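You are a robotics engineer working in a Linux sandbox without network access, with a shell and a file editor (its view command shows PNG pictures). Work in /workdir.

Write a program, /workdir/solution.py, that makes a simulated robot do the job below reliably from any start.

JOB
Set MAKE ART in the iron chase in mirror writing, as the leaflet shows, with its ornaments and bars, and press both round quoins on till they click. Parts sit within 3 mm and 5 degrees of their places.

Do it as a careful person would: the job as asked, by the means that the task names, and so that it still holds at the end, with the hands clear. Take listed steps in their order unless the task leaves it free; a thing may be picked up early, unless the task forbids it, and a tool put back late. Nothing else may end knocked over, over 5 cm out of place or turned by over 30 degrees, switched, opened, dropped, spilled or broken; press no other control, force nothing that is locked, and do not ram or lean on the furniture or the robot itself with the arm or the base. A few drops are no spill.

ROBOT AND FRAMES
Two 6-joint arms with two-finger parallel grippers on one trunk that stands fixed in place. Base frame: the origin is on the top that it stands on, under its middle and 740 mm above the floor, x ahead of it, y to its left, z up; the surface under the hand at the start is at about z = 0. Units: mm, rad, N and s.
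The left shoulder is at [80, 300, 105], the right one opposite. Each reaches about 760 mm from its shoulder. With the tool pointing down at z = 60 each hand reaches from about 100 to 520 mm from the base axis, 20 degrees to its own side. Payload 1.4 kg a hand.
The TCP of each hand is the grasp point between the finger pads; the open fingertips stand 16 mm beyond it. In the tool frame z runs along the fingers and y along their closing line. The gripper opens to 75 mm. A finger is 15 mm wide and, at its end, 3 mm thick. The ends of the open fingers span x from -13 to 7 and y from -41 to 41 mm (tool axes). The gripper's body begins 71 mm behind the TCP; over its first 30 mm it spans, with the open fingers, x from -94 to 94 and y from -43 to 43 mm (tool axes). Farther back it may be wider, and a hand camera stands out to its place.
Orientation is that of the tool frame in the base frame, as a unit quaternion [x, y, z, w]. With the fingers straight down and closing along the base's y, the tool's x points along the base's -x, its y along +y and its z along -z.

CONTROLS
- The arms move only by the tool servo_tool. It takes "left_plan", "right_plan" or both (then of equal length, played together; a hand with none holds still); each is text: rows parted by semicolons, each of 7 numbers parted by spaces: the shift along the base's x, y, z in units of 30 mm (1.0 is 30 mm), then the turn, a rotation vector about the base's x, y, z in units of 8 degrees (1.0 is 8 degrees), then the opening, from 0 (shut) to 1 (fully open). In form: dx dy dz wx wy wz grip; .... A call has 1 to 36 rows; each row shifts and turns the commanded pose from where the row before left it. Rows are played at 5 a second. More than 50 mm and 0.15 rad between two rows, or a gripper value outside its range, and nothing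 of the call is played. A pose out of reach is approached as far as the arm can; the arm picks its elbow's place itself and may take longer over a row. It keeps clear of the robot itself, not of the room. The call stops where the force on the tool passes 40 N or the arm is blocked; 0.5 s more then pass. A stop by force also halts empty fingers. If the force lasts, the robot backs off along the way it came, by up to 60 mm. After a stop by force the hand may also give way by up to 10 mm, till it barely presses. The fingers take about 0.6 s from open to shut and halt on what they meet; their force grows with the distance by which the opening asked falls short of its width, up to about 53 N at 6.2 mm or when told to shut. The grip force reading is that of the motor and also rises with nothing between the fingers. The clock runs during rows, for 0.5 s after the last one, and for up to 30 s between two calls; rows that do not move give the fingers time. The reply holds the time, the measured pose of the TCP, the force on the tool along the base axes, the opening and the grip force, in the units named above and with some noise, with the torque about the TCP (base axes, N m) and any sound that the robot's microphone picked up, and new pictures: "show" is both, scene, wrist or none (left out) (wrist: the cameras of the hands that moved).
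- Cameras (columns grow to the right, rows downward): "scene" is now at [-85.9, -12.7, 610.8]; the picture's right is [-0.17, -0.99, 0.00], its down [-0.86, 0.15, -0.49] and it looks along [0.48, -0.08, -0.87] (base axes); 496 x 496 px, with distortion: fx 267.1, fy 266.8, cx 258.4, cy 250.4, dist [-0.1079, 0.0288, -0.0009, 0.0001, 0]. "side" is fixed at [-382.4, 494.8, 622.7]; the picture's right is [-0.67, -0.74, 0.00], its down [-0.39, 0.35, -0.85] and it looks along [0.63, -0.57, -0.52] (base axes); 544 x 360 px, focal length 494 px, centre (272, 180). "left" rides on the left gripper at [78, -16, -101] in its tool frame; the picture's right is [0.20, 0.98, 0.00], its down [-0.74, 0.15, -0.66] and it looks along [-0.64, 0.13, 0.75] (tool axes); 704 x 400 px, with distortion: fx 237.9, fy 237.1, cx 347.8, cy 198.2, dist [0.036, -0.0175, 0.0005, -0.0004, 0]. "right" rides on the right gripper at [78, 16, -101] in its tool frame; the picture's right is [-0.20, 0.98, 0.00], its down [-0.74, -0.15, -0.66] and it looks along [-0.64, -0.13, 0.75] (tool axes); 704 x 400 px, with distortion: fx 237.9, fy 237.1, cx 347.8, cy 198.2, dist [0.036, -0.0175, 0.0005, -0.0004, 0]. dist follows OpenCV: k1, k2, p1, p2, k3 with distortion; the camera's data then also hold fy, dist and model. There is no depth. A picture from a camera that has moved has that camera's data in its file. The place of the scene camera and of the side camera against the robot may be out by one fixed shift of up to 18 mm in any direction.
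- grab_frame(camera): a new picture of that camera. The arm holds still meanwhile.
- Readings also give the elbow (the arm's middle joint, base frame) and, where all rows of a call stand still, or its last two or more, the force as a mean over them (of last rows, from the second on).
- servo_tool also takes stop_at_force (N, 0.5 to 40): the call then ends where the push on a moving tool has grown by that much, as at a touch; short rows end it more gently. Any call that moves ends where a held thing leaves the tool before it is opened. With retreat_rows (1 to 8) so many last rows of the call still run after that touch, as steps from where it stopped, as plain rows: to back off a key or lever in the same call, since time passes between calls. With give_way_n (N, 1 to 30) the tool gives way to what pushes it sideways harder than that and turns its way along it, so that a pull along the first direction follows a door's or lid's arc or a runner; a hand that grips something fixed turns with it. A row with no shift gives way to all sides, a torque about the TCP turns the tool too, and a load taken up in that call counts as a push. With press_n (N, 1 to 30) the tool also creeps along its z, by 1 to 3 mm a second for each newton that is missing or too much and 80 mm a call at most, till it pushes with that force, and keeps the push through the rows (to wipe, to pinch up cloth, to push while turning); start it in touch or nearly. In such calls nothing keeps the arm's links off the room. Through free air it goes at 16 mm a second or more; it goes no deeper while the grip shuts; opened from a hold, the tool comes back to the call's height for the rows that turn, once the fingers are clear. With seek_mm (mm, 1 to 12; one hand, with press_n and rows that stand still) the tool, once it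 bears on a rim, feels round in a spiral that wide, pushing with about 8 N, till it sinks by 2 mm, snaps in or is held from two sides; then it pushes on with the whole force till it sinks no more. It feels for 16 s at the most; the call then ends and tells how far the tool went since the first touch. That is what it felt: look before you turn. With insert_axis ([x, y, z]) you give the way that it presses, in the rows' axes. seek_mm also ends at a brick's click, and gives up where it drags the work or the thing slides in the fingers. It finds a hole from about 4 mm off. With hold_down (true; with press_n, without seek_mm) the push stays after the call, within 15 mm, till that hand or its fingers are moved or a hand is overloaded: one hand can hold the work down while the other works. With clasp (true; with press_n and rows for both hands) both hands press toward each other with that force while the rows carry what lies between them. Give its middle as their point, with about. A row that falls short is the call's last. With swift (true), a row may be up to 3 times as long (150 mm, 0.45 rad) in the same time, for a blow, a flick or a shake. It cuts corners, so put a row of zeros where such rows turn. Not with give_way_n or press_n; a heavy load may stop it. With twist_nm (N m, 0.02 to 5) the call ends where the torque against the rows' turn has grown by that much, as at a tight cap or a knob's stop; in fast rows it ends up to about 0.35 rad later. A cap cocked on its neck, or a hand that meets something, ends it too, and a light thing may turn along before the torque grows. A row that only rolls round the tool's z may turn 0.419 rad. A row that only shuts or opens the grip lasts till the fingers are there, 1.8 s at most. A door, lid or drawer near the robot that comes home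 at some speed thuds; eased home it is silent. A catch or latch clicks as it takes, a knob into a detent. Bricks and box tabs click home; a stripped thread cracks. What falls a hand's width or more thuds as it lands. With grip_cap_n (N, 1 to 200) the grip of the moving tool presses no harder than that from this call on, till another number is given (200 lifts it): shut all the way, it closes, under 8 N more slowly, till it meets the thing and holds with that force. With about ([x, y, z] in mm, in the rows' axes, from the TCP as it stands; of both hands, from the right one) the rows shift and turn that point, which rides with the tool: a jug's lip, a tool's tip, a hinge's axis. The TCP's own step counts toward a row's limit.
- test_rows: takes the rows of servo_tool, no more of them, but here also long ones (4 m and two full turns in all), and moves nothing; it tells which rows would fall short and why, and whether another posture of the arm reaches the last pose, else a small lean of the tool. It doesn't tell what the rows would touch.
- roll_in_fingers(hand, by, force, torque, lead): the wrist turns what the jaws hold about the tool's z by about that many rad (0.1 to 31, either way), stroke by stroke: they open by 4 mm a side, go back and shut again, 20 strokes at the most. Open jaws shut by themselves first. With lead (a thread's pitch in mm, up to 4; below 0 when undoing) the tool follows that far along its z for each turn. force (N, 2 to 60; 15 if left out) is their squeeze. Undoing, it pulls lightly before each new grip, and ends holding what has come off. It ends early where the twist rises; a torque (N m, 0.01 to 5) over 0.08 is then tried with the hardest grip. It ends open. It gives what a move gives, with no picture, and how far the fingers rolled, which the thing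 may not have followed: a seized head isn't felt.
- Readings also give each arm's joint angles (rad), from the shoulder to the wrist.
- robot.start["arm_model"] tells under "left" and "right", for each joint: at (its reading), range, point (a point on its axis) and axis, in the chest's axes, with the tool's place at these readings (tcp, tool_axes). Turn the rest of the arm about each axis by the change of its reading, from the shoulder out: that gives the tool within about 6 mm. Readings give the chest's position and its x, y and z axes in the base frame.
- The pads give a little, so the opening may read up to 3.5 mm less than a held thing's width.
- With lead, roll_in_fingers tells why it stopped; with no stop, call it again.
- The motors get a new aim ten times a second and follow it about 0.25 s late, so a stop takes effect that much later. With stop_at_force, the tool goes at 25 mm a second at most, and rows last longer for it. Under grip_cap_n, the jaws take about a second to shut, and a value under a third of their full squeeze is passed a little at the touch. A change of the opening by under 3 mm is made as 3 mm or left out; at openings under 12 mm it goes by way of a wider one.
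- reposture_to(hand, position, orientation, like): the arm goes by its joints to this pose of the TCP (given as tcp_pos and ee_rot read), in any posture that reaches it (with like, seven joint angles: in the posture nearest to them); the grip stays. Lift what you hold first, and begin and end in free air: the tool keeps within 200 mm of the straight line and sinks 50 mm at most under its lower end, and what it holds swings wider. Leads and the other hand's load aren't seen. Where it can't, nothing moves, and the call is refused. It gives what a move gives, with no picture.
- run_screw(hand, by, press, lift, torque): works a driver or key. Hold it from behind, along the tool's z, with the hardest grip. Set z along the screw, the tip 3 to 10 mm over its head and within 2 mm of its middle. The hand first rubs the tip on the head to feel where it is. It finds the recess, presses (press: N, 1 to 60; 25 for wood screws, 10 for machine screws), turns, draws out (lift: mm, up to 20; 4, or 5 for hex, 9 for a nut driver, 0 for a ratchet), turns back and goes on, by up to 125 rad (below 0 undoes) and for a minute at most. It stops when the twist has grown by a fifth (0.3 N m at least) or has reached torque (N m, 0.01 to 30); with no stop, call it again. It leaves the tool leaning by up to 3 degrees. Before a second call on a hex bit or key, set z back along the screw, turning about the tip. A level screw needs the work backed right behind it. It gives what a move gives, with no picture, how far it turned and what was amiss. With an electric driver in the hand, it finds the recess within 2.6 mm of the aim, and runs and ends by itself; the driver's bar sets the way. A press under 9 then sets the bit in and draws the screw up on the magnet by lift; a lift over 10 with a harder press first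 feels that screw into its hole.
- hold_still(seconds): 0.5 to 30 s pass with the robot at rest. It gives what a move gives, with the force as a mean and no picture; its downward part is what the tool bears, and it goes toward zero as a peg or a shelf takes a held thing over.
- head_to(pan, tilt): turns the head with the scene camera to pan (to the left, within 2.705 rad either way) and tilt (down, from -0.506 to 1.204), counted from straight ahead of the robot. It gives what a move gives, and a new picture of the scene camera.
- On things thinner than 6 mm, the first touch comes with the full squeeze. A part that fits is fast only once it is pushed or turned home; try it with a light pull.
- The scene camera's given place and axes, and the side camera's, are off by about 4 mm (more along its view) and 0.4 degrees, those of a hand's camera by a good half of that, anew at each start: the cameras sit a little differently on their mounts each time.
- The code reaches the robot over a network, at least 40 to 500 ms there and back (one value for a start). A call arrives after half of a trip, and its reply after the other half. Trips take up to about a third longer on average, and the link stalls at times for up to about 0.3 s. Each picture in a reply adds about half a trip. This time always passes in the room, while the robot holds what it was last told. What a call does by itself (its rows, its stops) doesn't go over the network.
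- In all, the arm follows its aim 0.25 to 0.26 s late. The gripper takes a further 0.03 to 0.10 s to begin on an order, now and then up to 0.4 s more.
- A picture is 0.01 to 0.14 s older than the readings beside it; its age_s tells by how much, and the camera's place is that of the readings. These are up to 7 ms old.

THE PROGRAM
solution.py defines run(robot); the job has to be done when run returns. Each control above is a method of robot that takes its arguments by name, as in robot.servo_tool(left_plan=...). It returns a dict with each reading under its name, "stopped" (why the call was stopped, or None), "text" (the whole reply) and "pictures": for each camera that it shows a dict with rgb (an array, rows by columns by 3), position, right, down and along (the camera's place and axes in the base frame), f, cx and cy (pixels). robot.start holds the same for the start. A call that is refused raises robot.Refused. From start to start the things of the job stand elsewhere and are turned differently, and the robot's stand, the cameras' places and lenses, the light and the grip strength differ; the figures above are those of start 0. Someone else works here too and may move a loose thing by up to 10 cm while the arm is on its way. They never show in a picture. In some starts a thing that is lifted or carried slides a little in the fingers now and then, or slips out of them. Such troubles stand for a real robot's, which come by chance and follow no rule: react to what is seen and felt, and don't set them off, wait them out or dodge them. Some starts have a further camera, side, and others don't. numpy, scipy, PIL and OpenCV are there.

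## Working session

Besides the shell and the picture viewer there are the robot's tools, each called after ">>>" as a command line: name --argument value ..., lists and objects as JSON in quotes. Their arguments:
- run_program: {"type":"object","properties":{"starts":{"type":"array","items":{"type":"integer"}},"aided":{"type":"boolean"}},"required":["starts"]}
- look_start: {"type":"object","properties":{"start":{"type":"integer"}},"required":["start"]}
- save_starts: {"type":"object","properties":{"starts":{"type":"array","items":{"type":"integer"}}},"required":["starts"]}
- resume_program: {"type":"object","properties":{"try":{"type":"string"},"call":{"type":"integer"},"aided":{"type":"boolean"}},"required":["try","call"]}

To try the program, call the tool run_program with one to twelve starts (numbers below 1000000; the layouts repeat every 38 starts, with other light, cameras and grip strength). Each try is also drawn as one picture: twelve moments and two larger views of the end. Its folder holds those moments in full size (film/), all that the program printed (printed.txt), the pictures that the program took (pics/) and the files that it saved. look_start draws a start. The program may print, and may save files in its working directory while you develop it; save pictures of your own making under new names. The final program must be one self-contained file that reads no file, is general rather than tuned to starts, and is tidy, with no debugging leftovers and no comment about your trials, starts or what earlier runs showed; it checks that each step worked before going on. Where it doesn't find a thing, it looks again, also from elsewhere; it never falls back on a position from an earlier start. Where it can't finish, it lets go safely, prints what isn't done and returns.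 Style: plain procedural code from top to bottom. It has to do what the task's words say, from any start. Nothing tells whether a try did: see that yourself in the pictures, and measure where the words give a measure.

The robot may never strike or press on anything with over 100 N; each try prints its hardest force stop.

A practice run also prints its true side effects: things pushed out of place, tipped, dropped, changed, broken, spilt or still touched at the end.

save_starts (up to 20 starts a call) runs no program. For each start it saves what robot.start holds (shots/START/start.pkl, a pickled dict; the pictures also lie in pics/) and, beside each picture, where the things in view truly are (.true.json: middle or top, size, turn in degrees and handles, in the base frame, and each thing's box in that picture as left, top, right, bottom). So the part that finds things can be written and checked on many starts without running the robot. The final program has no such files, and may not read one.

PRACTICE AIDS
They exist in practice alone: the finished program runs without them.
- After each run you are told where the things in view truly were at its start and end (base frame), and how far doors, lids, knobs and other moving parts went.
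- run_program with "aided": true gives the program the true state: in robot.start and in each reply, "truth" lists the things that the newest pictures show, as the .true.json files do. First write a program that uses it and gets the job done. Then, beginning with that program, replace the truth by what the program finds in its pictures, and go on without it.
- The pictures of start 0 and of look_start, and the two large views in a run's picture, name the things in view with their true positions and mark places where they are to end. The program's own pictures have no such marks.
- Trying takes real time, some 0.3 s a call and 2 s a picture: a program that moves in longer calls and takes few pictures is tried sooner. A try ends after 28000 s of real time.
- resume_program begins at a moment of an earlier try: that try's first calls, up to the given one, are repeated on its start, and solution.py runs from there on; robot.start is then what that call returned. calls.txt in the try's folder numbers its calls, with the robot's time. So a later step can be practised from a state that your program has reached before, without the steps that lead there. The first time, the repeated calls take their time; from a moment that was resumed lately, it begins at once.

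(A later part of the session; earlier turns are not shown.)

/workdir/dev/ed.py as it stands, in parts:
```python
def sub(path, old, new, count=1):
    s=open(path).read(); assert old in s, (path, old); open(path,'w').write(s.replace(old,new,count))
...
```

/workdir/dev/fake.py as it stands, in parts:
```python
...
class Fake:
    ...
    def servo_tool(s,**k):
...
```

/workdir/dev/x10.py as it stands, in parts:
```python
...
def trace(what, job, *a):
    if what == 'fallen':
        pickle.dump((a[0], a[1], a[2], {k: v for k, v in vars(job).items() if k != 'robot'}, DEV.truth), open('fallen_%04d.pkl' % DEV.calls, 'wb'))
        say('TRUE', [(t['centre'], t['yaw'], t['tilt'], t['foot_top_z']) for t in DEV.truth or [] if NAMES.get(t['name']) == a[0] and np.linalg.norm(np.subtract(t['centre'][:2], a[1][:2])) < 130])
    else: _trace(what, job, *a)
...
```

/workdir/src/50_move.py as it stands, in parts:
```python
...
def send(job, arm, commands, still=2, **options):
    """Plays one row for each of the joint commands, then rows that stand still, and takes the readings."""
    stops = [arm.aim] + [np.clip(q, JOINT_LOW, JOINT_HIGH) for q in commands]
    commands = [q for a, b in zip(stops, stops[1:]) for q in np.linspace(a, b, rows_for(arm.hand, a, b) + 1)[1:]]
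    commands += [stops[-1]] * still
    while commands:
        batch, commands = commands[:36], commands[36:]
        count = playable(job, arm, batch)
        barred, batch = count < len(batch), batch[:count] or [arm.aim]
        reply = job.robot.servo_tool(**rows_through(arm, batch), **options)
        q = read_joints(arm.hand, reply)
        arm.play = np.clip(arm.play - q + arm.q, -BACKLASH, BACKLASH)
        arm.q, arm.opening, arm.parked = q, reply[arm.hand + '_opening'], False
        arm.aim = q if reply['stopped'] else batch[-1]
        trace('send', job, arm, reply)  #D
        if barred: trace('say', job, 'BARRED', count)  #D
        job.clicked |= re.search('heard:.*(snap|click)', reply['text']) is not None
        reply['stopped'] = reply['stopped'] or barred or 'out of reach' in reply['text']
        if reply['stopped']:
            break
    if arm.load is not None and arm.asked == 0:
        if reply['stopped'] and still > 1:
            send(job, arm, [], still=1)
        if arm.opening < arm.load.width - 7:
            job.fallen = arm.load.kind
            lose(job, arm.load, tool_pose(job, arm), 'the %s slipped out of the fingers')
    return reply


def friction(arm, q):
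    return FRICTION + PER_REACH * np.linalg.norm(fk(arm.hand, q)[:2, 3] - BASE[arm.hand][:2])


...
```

```bash
cd /workdir; for d in runs/059_*; do echo $d $(grep -h "CASE" $d/trace.txt | cut -d/ -f1) $(grep -h JUDGE $d/trace.txt); done; tail -70 runs/059_start3060/trace.txt | cut -c1-220
```

```text
runs/059_start3060 [0 0s] CASE (7, None) [1438 1749s] JUDGE worst 118.63 ['quoin [-95.74 70.04] yaw 0 tilt 0 z [5.0, 24.0]']
runs/059_start3061 [0 0s] CASE (11, 9) [1295 2136s] JUDGE worst 1.04 []
runs/059_start3062 [0 0s] CASE (12, 7) [1179 2013s] JUDGE worst 1.43 []
runs/059_start3063 [0 0s] CASE (12, 9) [1018 1805s] JUDGE worst 1.4 []
runs/059_start3064 [0 0s] CASE (5, 3) [1085 1743s] JUDGE worst 1.19 []
runs/059_start3065 [0 0s] CASE (11, 9) [964 1778s] JUDGE worst 0.54 []
runs/059_start3066 [0 0s] CASE (11, None) [838 1559s] JUDGE worst 0.94 []
runs/059_start3067 [0 0s] CASE (11, None) [1790 2441s] JUDGE worst 1.01 []
runs/059_start3068 [0 0s] CASE (8, 3) [1206 2147s] JUDGE worst 1.27 []
runs/059_start3069 [0 0s] CASE (11, None) [932 1759s] JUDGE worst 1.7 []
[1381 1735s] TEXT test_rows ["left hand would fall short: row 1 (row 1: the arm would meet the robot's body; short by 80.0 mm and 0.367 rad; another posture of the arm reaches the last pose)"]
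[1382 1735s] TEXT test_rows ["left hand would fall short: row 1 (row 1: the arm would meet the robot's body; short by 97.0 mm and 0.454 rad; another posture of the arm reaches the last pose)"]
[1383 1735s] TEXT test_rows ["left hand would fall short: row 1 (row 1: the arm would meet the robot's body; short by 80.0 mm and 0.367 rad; another posture of the arm reaches the last pose)"]
[1384 1735s] TEXT test_rows ["left hand would fall short: row 1 (row 1: the arm would meet the robot's body; short by 80.0 mm and 0.367 rad; another posture of the arm reaches the last pose)"]
[1385 1735s] TEXT test_rows ["left hand would fall short: row 1 (row 1: the arm would meet the robot's body; short by 97.0 mm and 0.454 rad; another posture of the arm reaches the last pose)"]
[1386 1735s] TEXT test_rows ["left hand would fall short: row 1 (row 1: the arm would meet the robot's body; short by 80.0 mm and 0.367 rad; another posture of the arm reaches the last pose)"]
[1387 1735s] TEXT test_rows ['every row is in reach']
[1387 1735s]  travel left 0.9 [8, 8, 28, 28] 1
[1388 1735s] TEXT test_rows ["left hand would fall short: row 1, 2, 3, 4 (row 1: the arm would meet the robot's body; short by 8.0 mm and 0.035 rad; another posture of the arm reaches the last pose)"]
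[1389 1738s]   send left [ 17.66 157.56  63.13] lag [-533.   25. -218.  267.  -12.   62.] F [-0.62, 0.24, 0.42] open 74.8 0.0
[1389 1738s] BARRED 0
[1390 1738s] TEXT test_rows ["left hand would fall short: row 1 (row 1: the arm would meet the robot's body; short by 96.0 mm and 0.454 rad; another posture of the arm reaches the last pose)"]
[1391 1738s] TEXT test_rows ["left hand would fall short: row 1 (row 1: the arm would meet the robot's body; short by 80.0 mm and 0.367 rad; another posture of the arm reaches the last pose)"]
[1392 1738s] TEXT test_rows ["left hand would fall short: row 1 (row 1: the arm would meet the robot's body; short by 80.0 mm and 0.367 rad; another posture of the arm reaches the last pose)"]
[1393 1738s] TEXT test_rows ["left hand would fall short: row 1 (row 1: the arm would meet the robot's body; short by 80.0 mm and 0.367 rad; another posture of the arm reaches the last pose)"]
[1394 1738s] TEXT test_rows ["left hand would fall short: row 1 (row 1: the arm would meet the robot's body; short by 80.0 mm and 0.367 rad; another posture of the arm reaches the last pose)"]
[1395 1738s] TEXT test_rows ['every row is in reach']
[1395 1738s]  travel left 0.97 [8, 8, 28, 28] 1
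[1396 1738s] TEXT test_rows ["left hand would fall short: row 1, 2, 3, 4 (row 1: the arm would meet the robot's body; short by 8.0 mm and 0.035 rad; another posture of the arm reaches the last pose)"]
[1397 1740s]   send left [ 17.66 157.56  63.13] lag [-533.   25. -218.  267.  -12.   62.] F [-0.37, 0.23, 0.34] open 74.8 0.0
[1397 1740s] BARRED 0
[1398 1740s] TEXT test_rows ["left hand would fall short: row 1 (row 1: the arm would meet the robot's body; short by 96.0 mm and 0.454 rad; another posture of the arm reaches the last pose)"]
[1399 1740s] TEXT test_rows ["left hand would fall short: row 1 (row 1: the arm would meet the robot's body; short by 80.0 mm and 0.367 rad; another posture of the arm reaches the last pose)"]
[1400 1740s] TEXT test_rows ["left hand would fall short: row 1 (row 1: the arm would meet the robot's body; short by 97.0 mm and 0.454 rad; another posture of the arm reaches the last pose)"]
[1401 1740s] TEXT test_rows ["left hand would fall short: row 1 (row 1: the arm would meet the robot's body; short by 80.0 mm and 0.367 rad; another posture of the arm reaches the last pose)"]
[1402 1740s] TEXT test_rows ["left hand would fall short: row 1 (row 1: the arm would meet the robot's body; short by 80.0 mm and 0.367 rad; another posture of the arm reaches the last pose)"]
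[1403 1740s] TEXT test_rows ["left hand would fall short: row 1 (row 1: the arm would meet the robot's body; short by 97.0 mm and 0.454 rad; another posture of the arm reaches the last pose)"]
[1404 1740s] TEXT test_rows ["left hand would fall short: row 1 (row 1: the arm would meet the robot's body; short by 80.0 mm and 0.367 rad; another posture of the arm reaches the last pose)"]
[1405 1740s] TEXT test_rows ["left hand would fall short: row 1 (row 1: the arm would meet the robot's body; short by 80.0 mm and 0.367 rad; another posture of the arm reaches the last pose)"]
[1406 1740s] TEXT test_rows ["left hand would fall short: row 1 (row 1: the arm would meet the robot's body; short by 97.0 mm and 0.454 rad; another posture of the arm reaches the last pose)"]
[1407 1740s] TEXT test_rows ["left hand would fall short: row 1 (row 1: the arm would meet the robot's body; short by 80.0 mm and 0.367 rad; another posture of the arm reaches the last pose)"]
[1408 1740s] TEXT test_rows ["left hand would fall short: row 1 (row 1: the arm would meet the robot's body; short by 80.0 mm and 0.367 rad; another posture of the arm reaches the last pose)"]
[1409 1740s] TEXT test_rows ["left hand would fall short: row 1 (row 1: the arm would meet the robot's body; short by 97.0 mm and 0.454 rad; another posture of the arm reaches the last pose)"]
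[1410 1740s] TEXT test_rows ["left hand would fall short: row 1 (row 1: the arm would meet the robot's body; short by 80.0 mm and 0.367 rad; another posture of the arm reaches the last pose)"]
[1411 1740s] TEXT test_rows ['every row is in reach']
[1411 1740s]  travel left 0.89 [8, 8, 28, 28] 1
[1412 1740s] TEXT test_rows ["left hand would fall short: row 1, 2, 3, 4 (row 1: the arm would meet the robot's body; short by 8.0 mm and 0.035 rad; another posture of the arm reaches the last pose)"]
[1413 1742s]   send left [ 17.66 157.56  63.13] lag [-533.   25. -218.  267.  -12.   62.] F [-0.42, 0.11, 0.75] open 74.8 0.0
[1413 1742s] BARRED 0
[1414 1742s] TEXT test_rows ["left hand would fall short: row 1 (row 1: the arm would meet the robot's body; short by 96.0 mm and 0.454 rad; another posture of the arm reaches the last pose)"]
[1415 1742s] TEXT test_rows ["left hand would fall short: row 1 (row 1: the arm would meet the robot's body; short by 80.0 mm and 0.367 rad; another posture of the arm reaches the last pose)"]
[1416 1742s] TEXT test_rows ["left hand would fall short: row 1 (row 1: the arm would meet the robot's body; short by 80.0 mm and 0.367 rad; another posture of the arm reaches the last pose)"]
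[1417 1742s] TEXT test_rows ["left hand would fall short: row 1 (row 1: the arm would meet the robot's body; short by 80.0 mm and 0.367 rad; another posture of the arm reaches the last pose)"]
[1418 1742s] TEXT test_rows ["left hand would fall short: row 1 (row 1: the arm would meet the robot's body; short by 80.0 mm and 0.367 rad; another posture of the arm reaches the last pose)"]
[1419 1742s] TEXT test_rows ['every row is in reach']
[1419 1742s]  travel left 0.97 [8, 8, 28, 28] 1
[1420 1742s] TEXT test_rows ["left hand would fall short: row 1, 2, 3, 4 (row 1: the arm would meet the robot's body; short by 8.0 mm and 0.035 rad; another posture of the arm reaches the last pose)"]
[1421 1744s]   send left [ 17.66 157.56  63.05] lag [-533.   25. -218.  267.  -12.   62.] F [-0.41, 0.43, 0.12] open 74.8 0.0
[1421 1744s] BARRED 0
[1422 1744s] TEXT test_rows ["left hand would fall short: row 1 (row 1: the arm would meet the robot's body; short by 96.0 mm and 0.454 rad; another posture of the arm reaches the last pose)"]
[1423 1744s] TEXT test_rows ["left hand would fall short: row 1 (row 1: the arm would meet the robot's body; short by 80.0 mm and 0.367 rad; another posture of the arm reaches the last pose)"]
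[1424 1744s] TEXT test_rows ["left hand would fall short: row 1 (row 1: the arm would meet the robot's body; short by 80.0 mm and 0.367 rad; another posture of the arm reaches the last pose)"]
[1425 1744s] TEXT test_rows ["left hand would fall short: row 1 (row 1: the arm would meet the robot's body; short by 80.0 mm and 0.367 rad; another posture of the arm reaches the last pose)"]
[1426 1744s] TEXT test_rows ["left hand would fall short: row 1 (row 1: the arm would meet the robot's body; short by 80.0 mm and 0.367 rad; another posture of the arm reaches the last pose)"]
[1427 1744s] TEXT test_rows ['every row is in reach']
[1427 1744s]  travel left 1.01 [8, 8, 28, 28] 1
[1428 1744s] TEXT test_rows ["left hand would fall short: row 1, 2, 3, 4 (row 1: the arm would meet the robot's body; short by 8.0 mm and 0.035 rad; another posture of the arm reaches the last pose)"]
[1429 1746s]   send left [ 17.66 157.56  63.05] lag [-533.   25. -218.  267.  -12.   62.] F [-0.39, 0.28, 0.69] open 74.8 0.0
[1429 1746s] BARRED 0
[1430 1746s] TEXT test_rows ["left hand would fall short: row 1 (row 1: the arm would meet the robot's body; short by 97.0 mm and 0.454 rad; another posture of the arm reaches the last pose)"]
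[1431 1746s] TEXT test_rows ["left hand would fall short: row 1 (row 1: the arm would meet the robot's body; short by 80.0 mm and 0.367 rad; another posture of the arm reaches the last pose)"]
[1432 1746s] TEXT test_rows ["left hand would fall short: row 1 (row 1: the arm would meet the robot's body; short by 80.0 mm and 0.367 rad; another posture of the arm reaches the last pose)"]
[1433 1746s] TEXT test_rows ["left hand would fall short: row 1 (row 1: the arm would meet the robot's body; short by 80.0 mm and 0.367 rad; another posture of the arm reaches the last pose)"]
[1434 1746s] TEXT test_rows ["left hand would fall short: row 1 (row 1: the arm would meet the robot's body; short by 80.0 mm and 0.367 rad; another posture of the arm reaches the last pose)"]
[1435 1746s] TEXT test_rows ['every row is in reach']
[1435 1746s]  travel left 0.79 [8, 8, 28, 28] 1
[1436 1746s] TEXT test_rows ["left hand would fall short: row 1, 2, 3, 4 (row 1: the arm would meet the robot's body; short by 8.0 mm and 0.035 rad; another posture of the arm reaches the last pose)"]
[1437 1748s]   send left [ 17.66 157.56  63.05] lag [-533.   25. -218.  267.  -12.   62.] F [-0.37, 0.06, 0.24] open 74.8 0.1
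[1437 1748s] BARRED 0
[1438 1749s] JUDGE worst 118.63 ['quoin [-95.74  70.04] yaw 0 tilt 0 z [5.0, 24.0]']
```

View /workdir/runs/059_start3060/film.png

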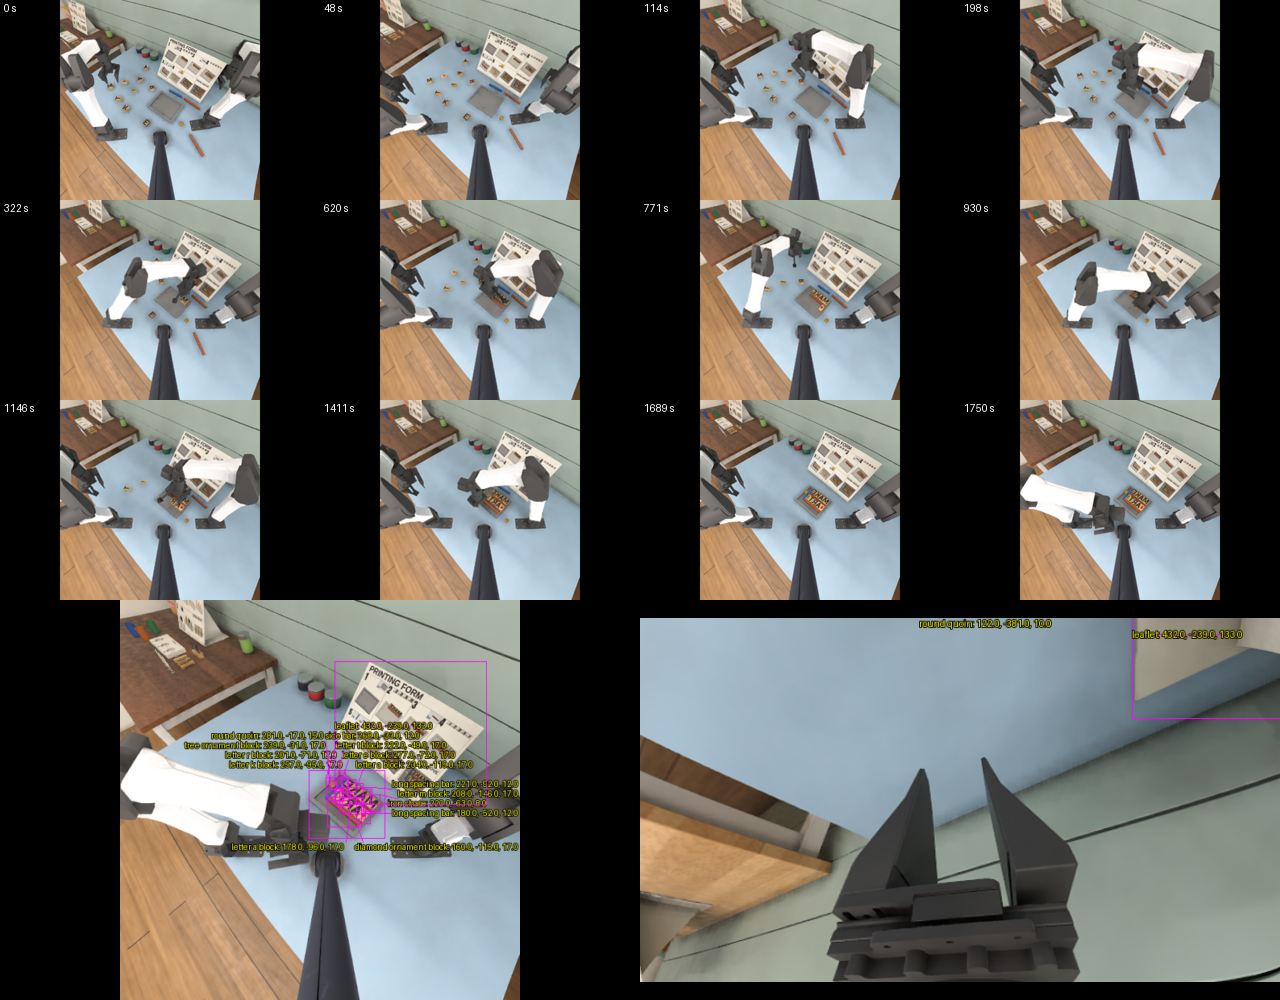

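```bash
cd /workdir; f=runs/059_start3060/trace.txt; n=$(grep -n "STATE 13" $f | head -1 | cut -d: -f1); sed -n "$n,+75p" $f | cut -c1-260; grep -n "PLAN\|SETBACK" $f | cut -c1-150 | tail -22
```

```text
[1178 1673s] STATE 13 quoin
[1179 1673s] TEXT test_rows ['every row is in reach']
[1179 1673s]  travel right 0.48 [8, 8, 28, 28] 2
[1180 1673s] TEXT test_rows ['every row is in reach']
[1181 1683s]   send right [ 125.71 -472.53  140.53] lag [-11.   7.  15. -14.  16.   4.] F None open 36.5 0.0
[1182 1684s]   send right [ 125.61 -472.6   140.59] lag [-11.   7.  15. -14.  16.   5.] F [0.36, 0.03, 1.63] open 36.5 0.1
[1183 1686s]  look #182 scene
[1184 1688s]  look #183 scene
[1185 1689s]  look #184 scene
[1186 1689s] TEXT test_rows ["left hand would fall short: row 20, 21, 22, 23 (row 20: the arm would meet the robot's body; short by 21.0 mm and 0.105 rad; another posture of the arm reaches the last pose)"]
[1187 1689s] TEXT test_rows ["left hand would fall short: row 23, 24, 25, 26 (row 23: the arm would meet the robot's body; short by 22.0 mm and 0.105 rad; another posture of the arm reaches the last pose)"]
[1188 1689s] TEXT test_rows ["left hand would fall short: row 23, 24, 25, 26 (row 23: the arm would meet the robot's body; short by 22.0 mm and 0.105 rad; another posture of the arm reaches the last pose)"]
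[1189 1689s] TEXT test_rows ["left hand would fall short: row 23, 24, 25, 26 (row 23: the arm would meet the robot's body; short by 22.0 mm and 0.105 rad; another posture of the arm reaches the last pose)"]
[1190 1689s] TEXT test_rows ["left hand would fall short: row 23, 24, 25, 26 (row 23: the arm would meet the robot's body; short by 22.0 mm and 0.105 rad; another posture of the arm reaches the last pose)"]
[1191 1689s] TEXT test_rows ["left hand would fall short: row 23, 24, 25, 26 (row 23: the arm would meet the robot's body; short by 22.0 mm and 0.105 rad; another posture of the arm reaches the last pose)"]
[1192 1689s] TEXT test_rows ['every row is in reach']
[1192 1689s]  travel left 0.72 [8, 8, 28, 28] 1
[1193 1689s] TEXT test_rows ['every row is in reach']
[1194 1696s] TEXT servo_tool ["left hand out of reach, approached as far as the arm can: row 21 (row 21: the arm would meet the robot's body; short by 5.0 mm and 0.035 rad)"]
[1194 1696s]   send left [  4.5  171.66  76.67] lag [-549.   83. -256.  256.  -26.   75.] F None open 74.8 0.1
[1195 1696s] TEXT test_rows ['every row is in reach']
[1195 1696s]  travel left 0.53 [8, 8, 28, 28] 0
[1196 1696s] TEXT test_rows ["left hand would fall short: row 2, 3, 4, 5, 6 (row 2: the arm would meet the robot's body; short by 7.0 mm and 0.035 rad; another posture of the arm reaches the last pose)"]
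[1197 1697s]   send left [ 16.72 157.02  63.79] lag [-527.   26. -215.  267.  -12.   61.] F None open 74.8 0.3
[1197 1697s] BARRED 1
[1198 1697s] TEXT test_rows ["left hand would fall short: row 1 (row 1: the arm would meet the robot's body; short by 95.0 mm and 0.454 rad; another posture of the arm reaches the last pose)"]
[1199 1697s] TEXT test_rows ["left hand would fall short: row 1 (row 1: the arm would meet the robot's body; short by 80.0 mm and 0.349 rad; another posture of the arm reaches the last pose)"]
[1200 1697s] TEXT test_rows ["left hand would fall short: row 1 (row 1: the arm would meet the robot's body; short by 80.0 mm and 0.349 rad; another posture of the arm reaches the last pose)"]
[1201 1697s] TEXT test_rows ["left hand would fall short: row 1 (row 1: the arm would meet the robot's body; short by 80.0 mm and 0.349 rad; another posture of the arm reaches the last pose)"]
[1202 1697s] TEXT test_rows ["left hand would fall short: row 1 (row 1: the arm would meet the robot's body; short by 80.0 mm and 0.349 rad; another posture of the arm reaches the last pose)"]
[1203 1697s] TEXT test_rows ['every row is in reach']
[1203 1697s]  travel left 0.94 [8, 8, 28, 28] 1
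[1204 1697s] TEXT test_rows ["left hand would fall short: row 1, 2, 3, 4 (row 1: the arm would meet the robot's body; short by 6.0 mm and 0.035 rad; another posture of the arm reaches the last pose)"]
[1205 1699s]   send left [ 17.27 156.83  63.69] lag [-530.   26. -215.  267.  -13.   61.] F [-0.37, 0.15, 0.7] open 74.8 0.1
[1205 1699s] BARRED 0
[1206 1699s] TEXT test_rows ["left hand would fall short: row 1 (row 1: the arm would meet the robot's body; short by 96.0 mm and 0.454 rad; another posture of the arm reaches the last pose)"]
[1207 1699s] TEXT test_rows ["left hand would fall short: row 1 (row 1: the arm would meet the robot's body; short by 80.0 mm and 0.367 rad; another posture of the arm reaches the last pose)"]
[1208 1699s] TEXT test_rows ["left hand would fall short: row 1 (row 1: the arm would meet the robot's body; short by 97.0 mm and 0.454 rad; another posture of the arm reaches the last pose)"]
[1209 1699s] TEXT test_rows ["left hand would fall short: row 1 (row 1: the arm would meet the robot's body; short by 80.0 mm and 0.367 rad; another posture of the arm reaches the last pose)"]
[1210 1699s] TEXT test_rows ["left hand would fall short: row 1 (row 1: the arm would meet the robot's body; short by 80.0 mm and 0.367 rad; another posture of the arm reaches the last pose)"]
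[1211 1699s] TEXT test_rows ["left hand would fall short: row 1 (row 1: the arm would meet the robot's body; short by 97.0 mm and 0.454 rad; another posture of the arm reaches the last pose)"]
[1212 1699s] TEXT test_rows ["left hand would fall short: row 1 (row 1: the arm would meet the robot's body; short by 80.0 mm and 0.367 rad; another posture of the arm reaches the last pose)"]
[1213 1699s] TEXT test_rows ["left hand would fall short: row 1 (row 1: the arm would meet the robot's body; short by 80.0 mm and 0.367 rad; another posture of the arm reaches the last pose)"]
[1214 1699s] TEXT test_rows ["left hand would fall short: row 1 (row 1: the arm would meet the robot's body; short by 97.0 mm and 0.454 rad; another posture of the arm reaches the last pose)"]
[1215 1699s] TEXT test_rows ["left hand would fall short: row 1 (row 1: the arm would meet the robot's body; short by 80.0 mm and 0.367 rad; another posture of the arm reaches the last pose)"]
[1216 1699s] TEXT test_rows ["left hand would fall short: row 1 (row 1: the arm would meet the robot's body; short by 80.0 mm and 0.367 rad; another posture of the arm reaches the last pose)"]
[1217 1699s] TEXT test_rows ["left hand would fall short: row 1 (row 1: the arm would meet the robot's body; short by 97.0 mm and 0.454 rad; another posture of the arm reaches the last pose)"]
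[1218 1699s] TEXT test_rows ["left hand would fall short: row 1 (row 1: the arm would meet the robot's body; short by 80.0 mm and 0.367 rad; another posture of the arm reaches the last pose)"]
[1219 1699s] TEXT test_rows ['every row is in reach']
[1219 1699s]  travel left 0.85 [8, 8, 28, 28] 1
[1220 1699s] TEXT test_rows ["left hand would fall short: row 1, 2, 3, 4 (row 1: the arm would meet the robot's body; short by 6.0 mm and 0.035 rad; another posture of the arm reaches the last pose)"]
[1221 1701s]   send left [ 17.27 156.95  63.63] lag [-531.   26. -216.  267.  -12.   60.] F [-0.5, 0.16, 0.62] open 74.8 0.1
[1221 1701s] BARRED 0
[1222 1701s] TEXT test_rows ["left hand would fall short: row 1 (row 1: the arm would meet the robot's body; short by 96.0 mm and 0.454 rad; another posture of the arm reaches the last pose)"]
[1223 1701s] TEXT test_rows ["left hand would fall short: row 1 (row 1: the arm would meet the robot's body; short by 80.0 mm and 0.367 rad; another posture of the arm reaches the last pose)"]
[1224 1701s] TEXT test_rows ["left hand would fall short: row 1 (row 1: the arm would meet the robot's body; short by 80.0 mm and 0.367 rad; another posture of the arm reaches the last pose)"]
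[1225 1701s] TEXT test_rows ["left hand would fall short: row 1 (row 1: the arm would meet the robot's body; short by 80.0 mm and 0.367 rad; another posture of the arm reaches the last pose)"]
[1226 1701s] TEXT test_rows ["left hand would fall short: row 1 (row 1: the arm would meet the robot's body; short by 80.0 mm and 0.367 rad; another posture of the arm reaches the last pose)"]
[1227 1701s] TEXT test_rows ['every row is in reach']
[1227 1701s]  travel left 0.93 [8, 8, 28, 28] 1
[1228 1701s] TEXT test_rows ["left hand would fall short: row 1, 2, 3, 4 (row 1: the arm would meet the robot's body; short by 6.0 mm and 0.035 rad; another posture of the arm reaches the last pose)"]
[1229 1703s]   send left [ 17.43 156.91  63.62] lag [-530.   24. -215.  266.  -14.   60.] F [-0.62, 0.18, 0.58] open 74.8 0.0
[1229 1703s] BARRED 0
[1230 1703s] TEXT test_rows ["left hand would fall short: row 1 (row 1: the arm would meet the robot's body; short by 96.0 mm and 0.454 rad; another posture of the arm reaches the last pose)"]
[1231 1703s] TEXT test_rows ["left hand would fall short: row 1 (row 1: the arm would meet the robot's body; short by 81.0 mm and 0.367 rad; another posture of the arm reaches the last pose)"]
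[1232 1703s] TEXT test_rows ["left hand would fall short: row 1 (row 1: the arm would meet the robot's body; short by 81.0 mm and 0.367 rad; another posture of the arm reaches the last pose)"]
[1233 1703s] TEXT test_rows ["left hand would fall short: row 1 (row 1: the arm would meet the robot's body; short by 81.0 mm and 0.367 rad; another posture of the arm reaches the last pose)"]
[1234 1703s] TEXT test_rows ["left hand would fall short: row 1 (row 1: the arm would meet the robot's body; short by 81.0 mm and 0.367 rad; another posture of the arm reaches the last pose)"]
[1235 1703s] TEXT test_rows ['every row is in reach']
[1235 1703s]  travel left 0.98 [8, 8, 28, 28] 1
[1236 1703s] TEXT test_rows ["left hand would fall short: row 1, 2, 3, 4 (row 1: the arm would meet the robot's body; short by 6.0 mm and 0.035 rad; another posture of the arm reaches the last pose)"]
[1237 1706s]   send left [ 17.44 157.02  63.57] lag [-530.   25. -215.  266.  -14.   60.] F [-0.57, 0.43, 0.69] open 74.8 0.1
[1237 1706s] BARRED 0
[1238 1706s] TEXT test_rows ["left hand would fall short: row 1 (row 1: the arm would meet the robot's body; short by 97.0 mm and 0.454 rad; another posture of the arm reaches the last pose)"]
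[1239 1706s] TEXT test_rows ["left hand would fall short: row 1 (row 1: the arm would meet the robot's body; short by 80.0 mm and 0.367 rad; another posture of the arm reaches the last pose)"]
[1240 1706s] TEXT test_rows ["left hand would fall short: row 1 (row 1: the arm would meet the robot's body; short by 80.0 mm and 0.367 rad; another posture of the arm reaches the last pose)"]
340:[163 271s] PLAN M left 0.87 40 60 0.87 None
444:[216 336s] PLAN A left 0.22 34 54 0.38 None
547:[268 402s] PLAN K left 0.22 42 62 0.26 None
680:[336 502s] PLAN E right 0.0 28 48 0.3 None
776:[383 580s] PLAN long bar right 0.32 14 34 0.59 None
925:[465 694s] PLAN diamond left 0.22 20 40 0.52 None
1033:[522 760s] PLAN A left 5.42 34 54 8.98 [430. 110.]
1042:[527 772s] SETBACK lost sight of the A
1125:[576 864s] PLAN A left 8.97 34 54 15.87 [430. 110.]
1172:[598 904s] PLAN A left 0.0 42 62 0.13 None
1327:[684 1017s] SETBACK the form was jostled
1496:[749 1095s] PLAN R right 0.22 32 52 0.27 None
1621:[819 1184s] PLAN T left 0.0 42 62 0.3 None
1765:[897 1274s] PLAN tree left 0.0 20 40 0.0 None
1861:[944 1346s] PLAN long bar right 0.77 14 34 2.48 None
2007:[1026 1444s] PLAN side bar right 0.71 14 34 1.35 None
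2271:[1113 1568s] PLAN quoin right 0.0 26 46 0.0 None
```

```bash
cd /workdir; grep -A1 -h "TEXT servo_tool.*out of reach" runs/0[2-5]*/trace.txt | grep -v '^--' | cut -c1-250 | tail -60; grep -c "TEXT servo_tool.*out of reach" runs/0[3-5]*/trace.txt | grep -v ':0'; sed -n 1192,1198p runs/059_start3060/calls.txt
```

```text
[428 841s] TEXT servo_tool ['left hand out of reach, approached as far as the arm can: row 2 (row 2: the arm would meet the other arm; short by 4.0 mm and 0.0 rad)']
[428 841s]   send left [  96.81 -116.08   55.2 ] lag [ -8.  42. -13. -23.  17.  12.] F None open 40.3 0.0
[319 674s] TEXT servo_tool ["right hand out of reach, approached as far as the arm can: row 5 (row 5: the arm would meet the robot's body; short by 4.0 mm and 0.0 rad)"]
[319 674s]   send right [152.85 196.76  32.69] lag [ -0.  26.   7. -15.  -6.  -1.] F None open 61.8 0.1
[230 475s] TEXT servo_tool ["left hand out of reach, approached as far as the arm can: row 5 (row 5: the arm would meet the robot's body; short by 4.0 mm and 0.0 rad)"]
[230 475s]   send left [ 135.4  -156.4    30.37] lag [  2.  34.  -2. -11. -11. -11.] F None open 34.7 0.0
[89 211s] TEXT servo_tool ["right hand out of reach, approached as far as the arm can: row 3 (row 3: the arm would meet the robot's body; short by 4.0 mm and 0.0 rad)"]
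[89 211s]   send right [142.2  160.72  45.35] lag [  1.  50.   2. -18.   5. -12.] F None open 61.9 0.0
[100 236s] TEXT servo_tool ["right hand out of reach, approached as far as the arm can: row 5 (row 5: the arm would meet the robot's body; short by 4.0 mm and 0.017 rad)"]
[100 236s]   send right [  62.99 -100.58   29.69] lag [ 1. 21. -0. -3. -5. -6.] F None open 56.0 0.1
[328 695s] TEXT servo_tool ["right hand out of reach, approached as far as the arm can: row 1 (row 1: the arm would meet the robot's body; short by 8.0 mm and 0.017 rad)"]
[328 695s]   send right [141.94 159.61  43.69] lag [  6.  59.   6. -16.   8.   1.] F None open 47.6 0.0
[337 715s] TEXT servo_tool ["right hand out of reach, approached as far as the arm can: row 1 (row 1: the arm would meet the robot's body; short by 6.0 mm and 0.017 rad)"]
[337 715s]   send right [143.6  163.55  57.98] lag [  21.  121. -498.  587. -123. -295.] F None open 74.5 0.0
[702 1478s] TEXT servo_tool ["right hand out of reach, approached as far as the arm can: row 11 (row 11: the arm would meet the robot's body; short by 4.0 mm and 0.017 rad)"]
[702 1478s]   send right [ 290.34 -242.63   24.56] lag [ -1.  -7. -17.  -9. -17.   4.] F None open 24.5 51.0
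[704 1479s] TEXT servo_tool ["right hand out of reach, approached as far as the arm can: row 1 (row 1: the arm would meet the robot's body; short by 6.0 mm and 0.017 rad)"]
[704 1479s]   send right [ 290.06 -242.3    24.28] lag [ 1.  1. -1.  1. -3. -1.] F None open 24.5 51.1
[707 1483s] TEXT servo_tool ["right hand out of reach, approached as far as the arm can: row 2 (row 2: the arm would meet the robot's body; short by 5.0 mm and 0.017 rad)"]
[707 1483s]   send right [ 288.52 -245.78   19.84] lag [  -0.  -46. -123.  174.    9.  -10.] F None open 35.0 0.0
[708 1484s] TEXT servo_tool ["right hand out of reach, approached as far as the arm can: row 2 (row 2: the arm would meet the robot's body; short by 5.0 mm and 0.017 rad)"]
[708 1484s]   send right [ 288.52 -245.78   19.84] lag [   0.  -46. -123.  174.    0.    0.] F None open 35.0 0.1
[709 1485s] TEXT servo_tool ["right hand out of reach, approached as far as the arm can: row 2 (row 2: the arm would meet the robot's body; short by 6.0 mm and 0.017 rad)"]
[709 1485s]   send right [ 288.52 -245.78   19.84] lag [   0.  -48. -130.  183.    0.    0.] F None open 35.0 0.1
[710 1486s] TEXT servo_tool ["right hand out of reach, approached as far as the arm can: row 2 (row 2: the arm would meet the robot's body; short by 6.0 mm and 0.017 rad)"]
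[710 1486s]   send right [ 288.52 -245.78   19.74] lag [   0.  -49. -131.  184.    0.    0.] F None open 35.0 0.0
[711 1487s] TEXT servo_tool ["right hand out of reach, approached as far as the arm can: row 2 (row 2: the arm would meet the robot's body; short by 6.0 mm and 0.017 rad)"]
[711 1487s]   send right [ 286.65 -244.03   17.27] lag [  -4.  -55. -134.  186.  -10.   11.] F None open 24.5 51.1
[712 1488s] TEXT servo_tool ["right hand out of reach, approached as far as the arm can: row 2 (row 2: the arm would meet the robot's body; short by 6.0 mm and 0.017 rad)"]
[712 1488s]   send right [ 286.68 -244.17   17.27] lag [  -2.  -53. -137.  194.    3.    3.] F None open 24.5 50.8
[162 258s] TEXT servo_tool ["left hand out of reach, approached as far as the arm can: row 27 (row 27: the arm would meet the robot's body; short by 5.0 mm and 0.0 rad)"]
[162 258s]   send left [ 193.19 -265.65   18.64] lag [  4.  62. -46. -13.  18.  -7.] F None open 0.0 38.1
[481 883s] TEXT servo_tool ["left hand out of reach, approached as far as the arm can: row 1 (row 1: the arm can't take that pose from this posture; short by 0.0 mm and 0.087 rad)"]
[481 883s]   send left [19.88 87.89 58.73] lag [  3.   4.  18.  88.   2. -27.] F [0.58, -0.14, -0.5] open 74.8 0.1
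[497 906s] TEXT servo_tool ["left hand out of reach, approached as far as the arm can: row 1 (row 1: the arm can't take that pose from this posture; short by 0.0 mm and 0.087 rad)"]
[497 906s]   send left [18.8  87.82 59.64] lag [ -6.  22.   8. 101.  13. -30.] F [0.47, -0.05, -0.57] open 74.8 0.1
[168 230s] TEXT servo_tool ["left hand out of reach, approached as far as the arm can: row 3 (row 3: the arm would meet the robot's body; short by 3.0 mm and 0.017 rad)"]
[168 230s]   send left [237.81 373.59  44.03] lag [ -3. -18.  37. -39.  -8.  14.] F None open 53.6 0.1
[1032 2058s] TEXT servo_tool ["right hand out of reach, approached as far as the arm can: row 1 (row 1: the arm can't take that pose from this posture; short by 0.0 mm and 0.07 rad)"]
[1032 2058s]   send right [ 371.99 -340.19   22.05] lag [  5.  25.  16.  36. -12.  -0.] F [-1.01, 0.2, 0.03] open 58.1 0.1
[1194 1696s] TEXT servo_tool ["left hand out of reach, approached as far as the arm can: row 21 (row 21: the arm would meet the robot's body; short by 5.0 mm and 0.035 rad)"]
[1194 1696s]   send left [  4.5  171.66  76.67] lag [-549.   83. -256.  256.  -26.   75.] F None open 74.8 0.1
runs/038_start32/trace.txt:1
runs/049_start79/trace.txt:2
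runs/052_start3015/trace.txt:1
runs/054_start3035/trace.txt:1
runs/059_start3060/trace.txt:1
1192 1690.6 s test_rows
1193 1690.7 s test_rows
1194 1695.5 s servo_tool
1195 1695.7 s test_rows
1196 1695.8 s test_rows
1197 1696.7 s servo_tool
1198 1696.8 s test_rows
```

```bash
cd /workdir; python3 - <<'E'
import glob,re,numpy as np
rows=[]
for f in sorted(glob.glob('runs/0[45]*/trace.txt')):
    n=0
    for l in open(f):
        m=re.search(r'\[(\d+) .*send (\w+) \[(.*?)\] lag \[(.*?)\] F (None)?',l)
        if m:
            lag=np.abs(np.array(m[4].split(),float))
            if lag[:3].max()>70 or lag[3:].max()>200:
                n+=1
                if n<=3: print(f.split('/')[1],l.strip()[:170])
E
```

```text
047_start27 [152 266s]   send right [ 393.56 -375.66  137.06] lag [  5. -34.  81. -50. -21.   3.] F [-4.09, 0.86, -2.19] open 75.0 0.0
049_start79 [484 887s]   send left [ 25.7  131.92 129.42] lag [ -8.  85. -59.  73.  17. -27.] F [0.43, 1.5, -2.33] open 74.8 0.2
049_start79 [500 910s]   send left [ 25.57 131.46 128.52] lag [-15. 105. -75.  92.  26. -30.] F [0.12, 1.26, -2.69] open 74.8 0.1
051_start3006 [442 932s]   send left [638.11 417.61  62.28] lag [ -2. -30.  77. -40.   2.  -3.] F [-0.78, 0.08, -0.11] open 29.4 55.3
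051_start3006 [443 933s]   send left [638.11 417.61  62.28] lag [ -2. -30.  77. -40.   2.  -3.] F [1.26, 0.41, 0.83] open 29.1 54.7
054_start3032 [1333 2963s]   send right [467.75 -19.9  114.08] lag [ -5. -27.  82. -51.   6.  11.] F [-7.15, -3.91, -2.62] open 75.0 0.0
054_start3032 [1369 3060s]   send right [465.25 -22.96 105.87] lag [-10.  45. -88.  53.  19.  20.] F [-6.83, -3.57, -2.86] open 75.0 0.0
054_start3032 [1449 3262s]   send right [332.28 114.24 112.32] lag [ -4. -26.  73. -43.  -3.   6.] F [-0.52, -1.67, -0.66] open 75.0 0.1
054_start3035 [1037 2070s]   send right [ 370.82 -338.41  131.43] lag [ -1.  70. -72.  79.  -3. -12.] F [-4.17, -0.51, -2.1] open 75.0 0.1
059_start3060 [1194 1696s]   send left [  4.5  171.66  76.67] lag [-549.   83. -256.  256.  -26.   75.] F None open 74.8 0.1
059_start3060 [1197 1697s]   send left [ 16.72 157.02  63.79] lag [-527.   26. -215.  267.  -12.   61.] F None open 74.8 0.3
059_start3060 [1205 1699s]   send left [ 17.27 156.83  63.69] lag [-530.   26. -215.  267.  -13.   61.] F [-0.37, 0.15, 0.7] open 74.8 0.1
```

```bash
cd /workdir; python3 - <<'E'
import sys; sys.path.insert(0,'dev')
from ed import sub
sub('src/50_move.py','''        arm.aim = q if reply['stopped'] else batch[-1]
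''','''        arm.aim, cut_short = q if reply['stopped'] else batch[-1], 'out of reach' in reply['text']
        if cut_short:   # the robot's command stays where the arm got to
            arm.aim = q + np.clip(arm.aim - q, *friction(arm, q))
''')
sub('src/50_move.py','''reply['stopped'] or barred or 'out of reach' in reply['text']''','''reply['stopped'] or barred or cut_short''')
E
echo "RESUME = '/workdir/runs/059_start3060/state_1178.pkl'" > dev/r.py; ls runs/059_start3060/state_1178.pkl; ./build.sh dev/main.py dev/r.py; grep -n "SETBACK\|TAKE OUT\|PLAN\|JOSTLE" runs/059_start306[27]/trace.txt | cut -d/ -f2- | cut -c1-130 | awk -F'[][]' '{split($2,a," "); if (a[1]>560) print}'
```

```text
runs/059_start3060/state_1178.pkl
059_start3062/trace.txt:1339:[599 1037s] PLAN side bar right 1.36 14 34 1.94 None
059_start3062/trace.txt:1566:[657 1157s] TAKE OUT R
059_start3062/trace.txt:1622:[686 1211s] PLAN long bar right 0.22 14 23 7.79 [ 280. -190.]
059_start3062/trace.txt:1673:[715 1257s] PLAN tree right 3.22 42 48 19.45 [190.  50.]
059_start3062/trace.txt:1731:[747 1305s] PLAN side bar left 0.71 14 28 6.97 [340. 140.]
059_start3062/trace.txt:1771:[768 1346s] PLAN T left 0.22 30 50 3.98 [220. 140.]
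059_start3062/trace.txt:1823:[796 1384s] PLAN R right 0.0 32 52 0.4 None
059_start3062/trace.txt:1922:[841 1452s] PLAN T left 0.22 30 50 0.54 None
059_start3062/trace.txt:2016:[885 1514s] PLAN tree left 0.22 42 62 0.22 None
059_start3062/trace.txt:2144:[944 1608s] PLAN long bar right 0.0 14 34 1.82 None
059_start3062/trace.txt:2262:[1000 1697s] PLAN side bar left 0.71 14 34 1.69 None
059_start3062/trace.txt:2488:[1060 1814s] PLAN quoin right 0.87 26 46 1.17 None
059_start3062/trace.txt:2609:[1112 1896s] PLAN quoin right 1.95 26 46 1.95 None
059_start3067/trace.txt:1207:[576 842s] PLAN long bar right 0.22 14 34 1.62 None
059_start3067/trace.txt:1352:[652 947s] JOSTLE 15.35
059_start3067/trace.txt:1357:[656 953s] SETBACK the form was jostled
059_start3067/trace.txt:1833:[852 1229s] PLAN side bar right 0.22 14 34 0.73 None
059_start3067/trace.txt:2509:[1167 1630s] SETBACK the tree is not in its place
059_start3067/trace.txt:2624:[1185 1661s] SETBACK the T is not in its place
059_start3067/trace.txt:2723:[1203 1685s] PLAN T right 3.0 42 48 18.63 [250.  20.]
059_start3067/trace.txt:2772:[1228 1728s] PLAN tree right 3.0 42 51 16.17 [ 280. -280.]
059_start3067/trace.txt:2826:[1255 1774s] PLAN side bar right 0.71 14 34 5.92 [160.  50.]
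059_start3067/trace.txt:2879:[1289 1822s] PLAN long bar right 1.4 14 34 7.35 [ 400. -220.]
059_start3067/trace.txt:2953:[1325 1863s] PLAN T right 0.0 42 62 0.0 None
059_start3067/trace.txt:3081:[1393 1942s] PLAN tree right 0.0 42 62 0.0 None
059_start3067/trace.txt:3090:[1398 1954s] SETBACK lost sight of the tree
059_start3067/trace.txt:3106:[1403 1961s] PLAN tree right 0.22 20 40 0.45 None
059_start3067/trace.txt:3207:[1456 2022s] PLAN long bar right 0.22 14 34 1.62 None
059_start3067/trace.txt:3350:[1528 2126s] PLAN side bar right 1.36 14 34 2.21 None
059_start3067/trace.txt:3620:[1628 2243s] PLAN quoin right 0.0 26 46 0.0 None
059_start3067/trace.txt:3774:[1714 2336s] PLAN quoin right 0.0 26 46 0.0 None
```

>>> resume_program --try "059_start3060" --call 1178 --aided true

```text
start 3060: the program ran to its end; ended at 3177 s after 1009 calls; force stops 0; side effects: none; picture: runs/060_start3060/film.png
truly, at the start (base frame, mm): iron chase middle [220.0, -63.0, 8.0], turned -133.0 degrees; letter m block middle [440.0, 357.0, 12.0], turned -72.0 degrees; letter a block middle [481.0, 116.0, 12.0], turned -179.0 degrees; letter k block middle [231.0, 214.0, 12.0], turned 62.0 degrees; letter e block middle [111.0, 77.0, 12.0], turned 45.0 degrees; diamond ornament block middle [471.0, 243.0, 12.0], turned -173.0 degrees; letter a block middle [620.0, 66.0, 12.0], turned -98.0 degrees; letter r block middle [380.0, 21.0, 12.0], turned 4.0 degrees; letter t block middle [314.0, 276.0, 12.0], turned -14.0 degrees; tree ornament block middle [372.0, 159.0, 12.0], turned 172.0 degrees; long spacing bar middle [214.0, -247.0, 7.0], turned 42.0 degrees; long spacing bar middle [-59.0, -205.0, 7.0], turned -160.0 degrees; side bar middle [313.0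, -147.0, 7.0], turned 48.0 degrees; round quoin middle [122.0, -381.0, 10.0], turned 131.0 degrees; round quoin middle [77.0, -144.0, 10.0], turned 8.0 degrees; leaflet middle [432.0, -239.0, 133.0], turned -138.0 degrees
truly, at the end (base frame, mm): iron chase middle [220.0, -63.0, 8.0], turned -133.0 degrees; letter m block middle [208.0, -146.0, 17.0], turned -133.0 degrees; letter a block middle [234.0, -119.0, 17.0], turned -133.0 degrees; letter k block middle [257.0, -95.0, 17.0], turned -133.0 degrees; letter e block middle [277.0, -72.0, 17.0], turned -133.0 degrees; diamond ornament block middle [160.0, -115.0, 17.0], turned -133.0 degrees; letter a block middle [178.0, -96.0, 17.0], turned -133.0 degrees; letter r block middle [201.0, -71.0, 17.0], turned -133.0 degrees; letter t block middle [222.0, -49.0, 17.0], turned -133.0 degrees; tree ornament block middle [239.0, -31.0, 17.0], turned -133.0 degrees; long spacing bar middle [180.0, -52.0, 12.0], turned 46.0 degrees; long spacing bar middle [221.0, -92.0, 12.0], turned -133.0 degrees; side bar middle [268.0, -33.0, 12.0], turned -44.0 degrees; round quoin middle [116.0, -376.0, 13.0], turned 173.0 degrees; round quoin middle [281.0, -17.0, 15.0], turned -10.0 degrees; leaflet middle [432.0, -239.0, 133.0], turned -138.0 degrees
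Trying again: the fingers did not close on the quoin
Trying again: found no way to take the quoin
Trying again: found no way to take the quoin
Trying again: found no way to take the quoin
Trying again: found no way to take the quoin
Trying again: found no way to take the quoin
Trying again: found no way to take the quoin
Trying again: found no way to take the quoin
Trying again: found no way to take the quoin
Trying again: found no way to take the quoin
Trying again: found no way to take the quoin
Trying again: found no way to take the quoin
Trying again: found no way to take the quoin
Trying again: found no way to take the quoin
Trying again: found no way to take the quoin
Trying again: found no way to take the quoin
Trying again: found no way to take the quoin
Trying again: found no way to take the quoin
Trying again: found no way to take the quoin
Trying again: found no way to take the quoin
Trying again: found no way to take the quoin
Trying again: found no way to take the quoin
Trying again: found no way to take the quoin
Trying again: found no way to take the quoin
Trying again: found no way to take the quoin
Stopped: too many setbacks
Not done: the quoin of place 14
```

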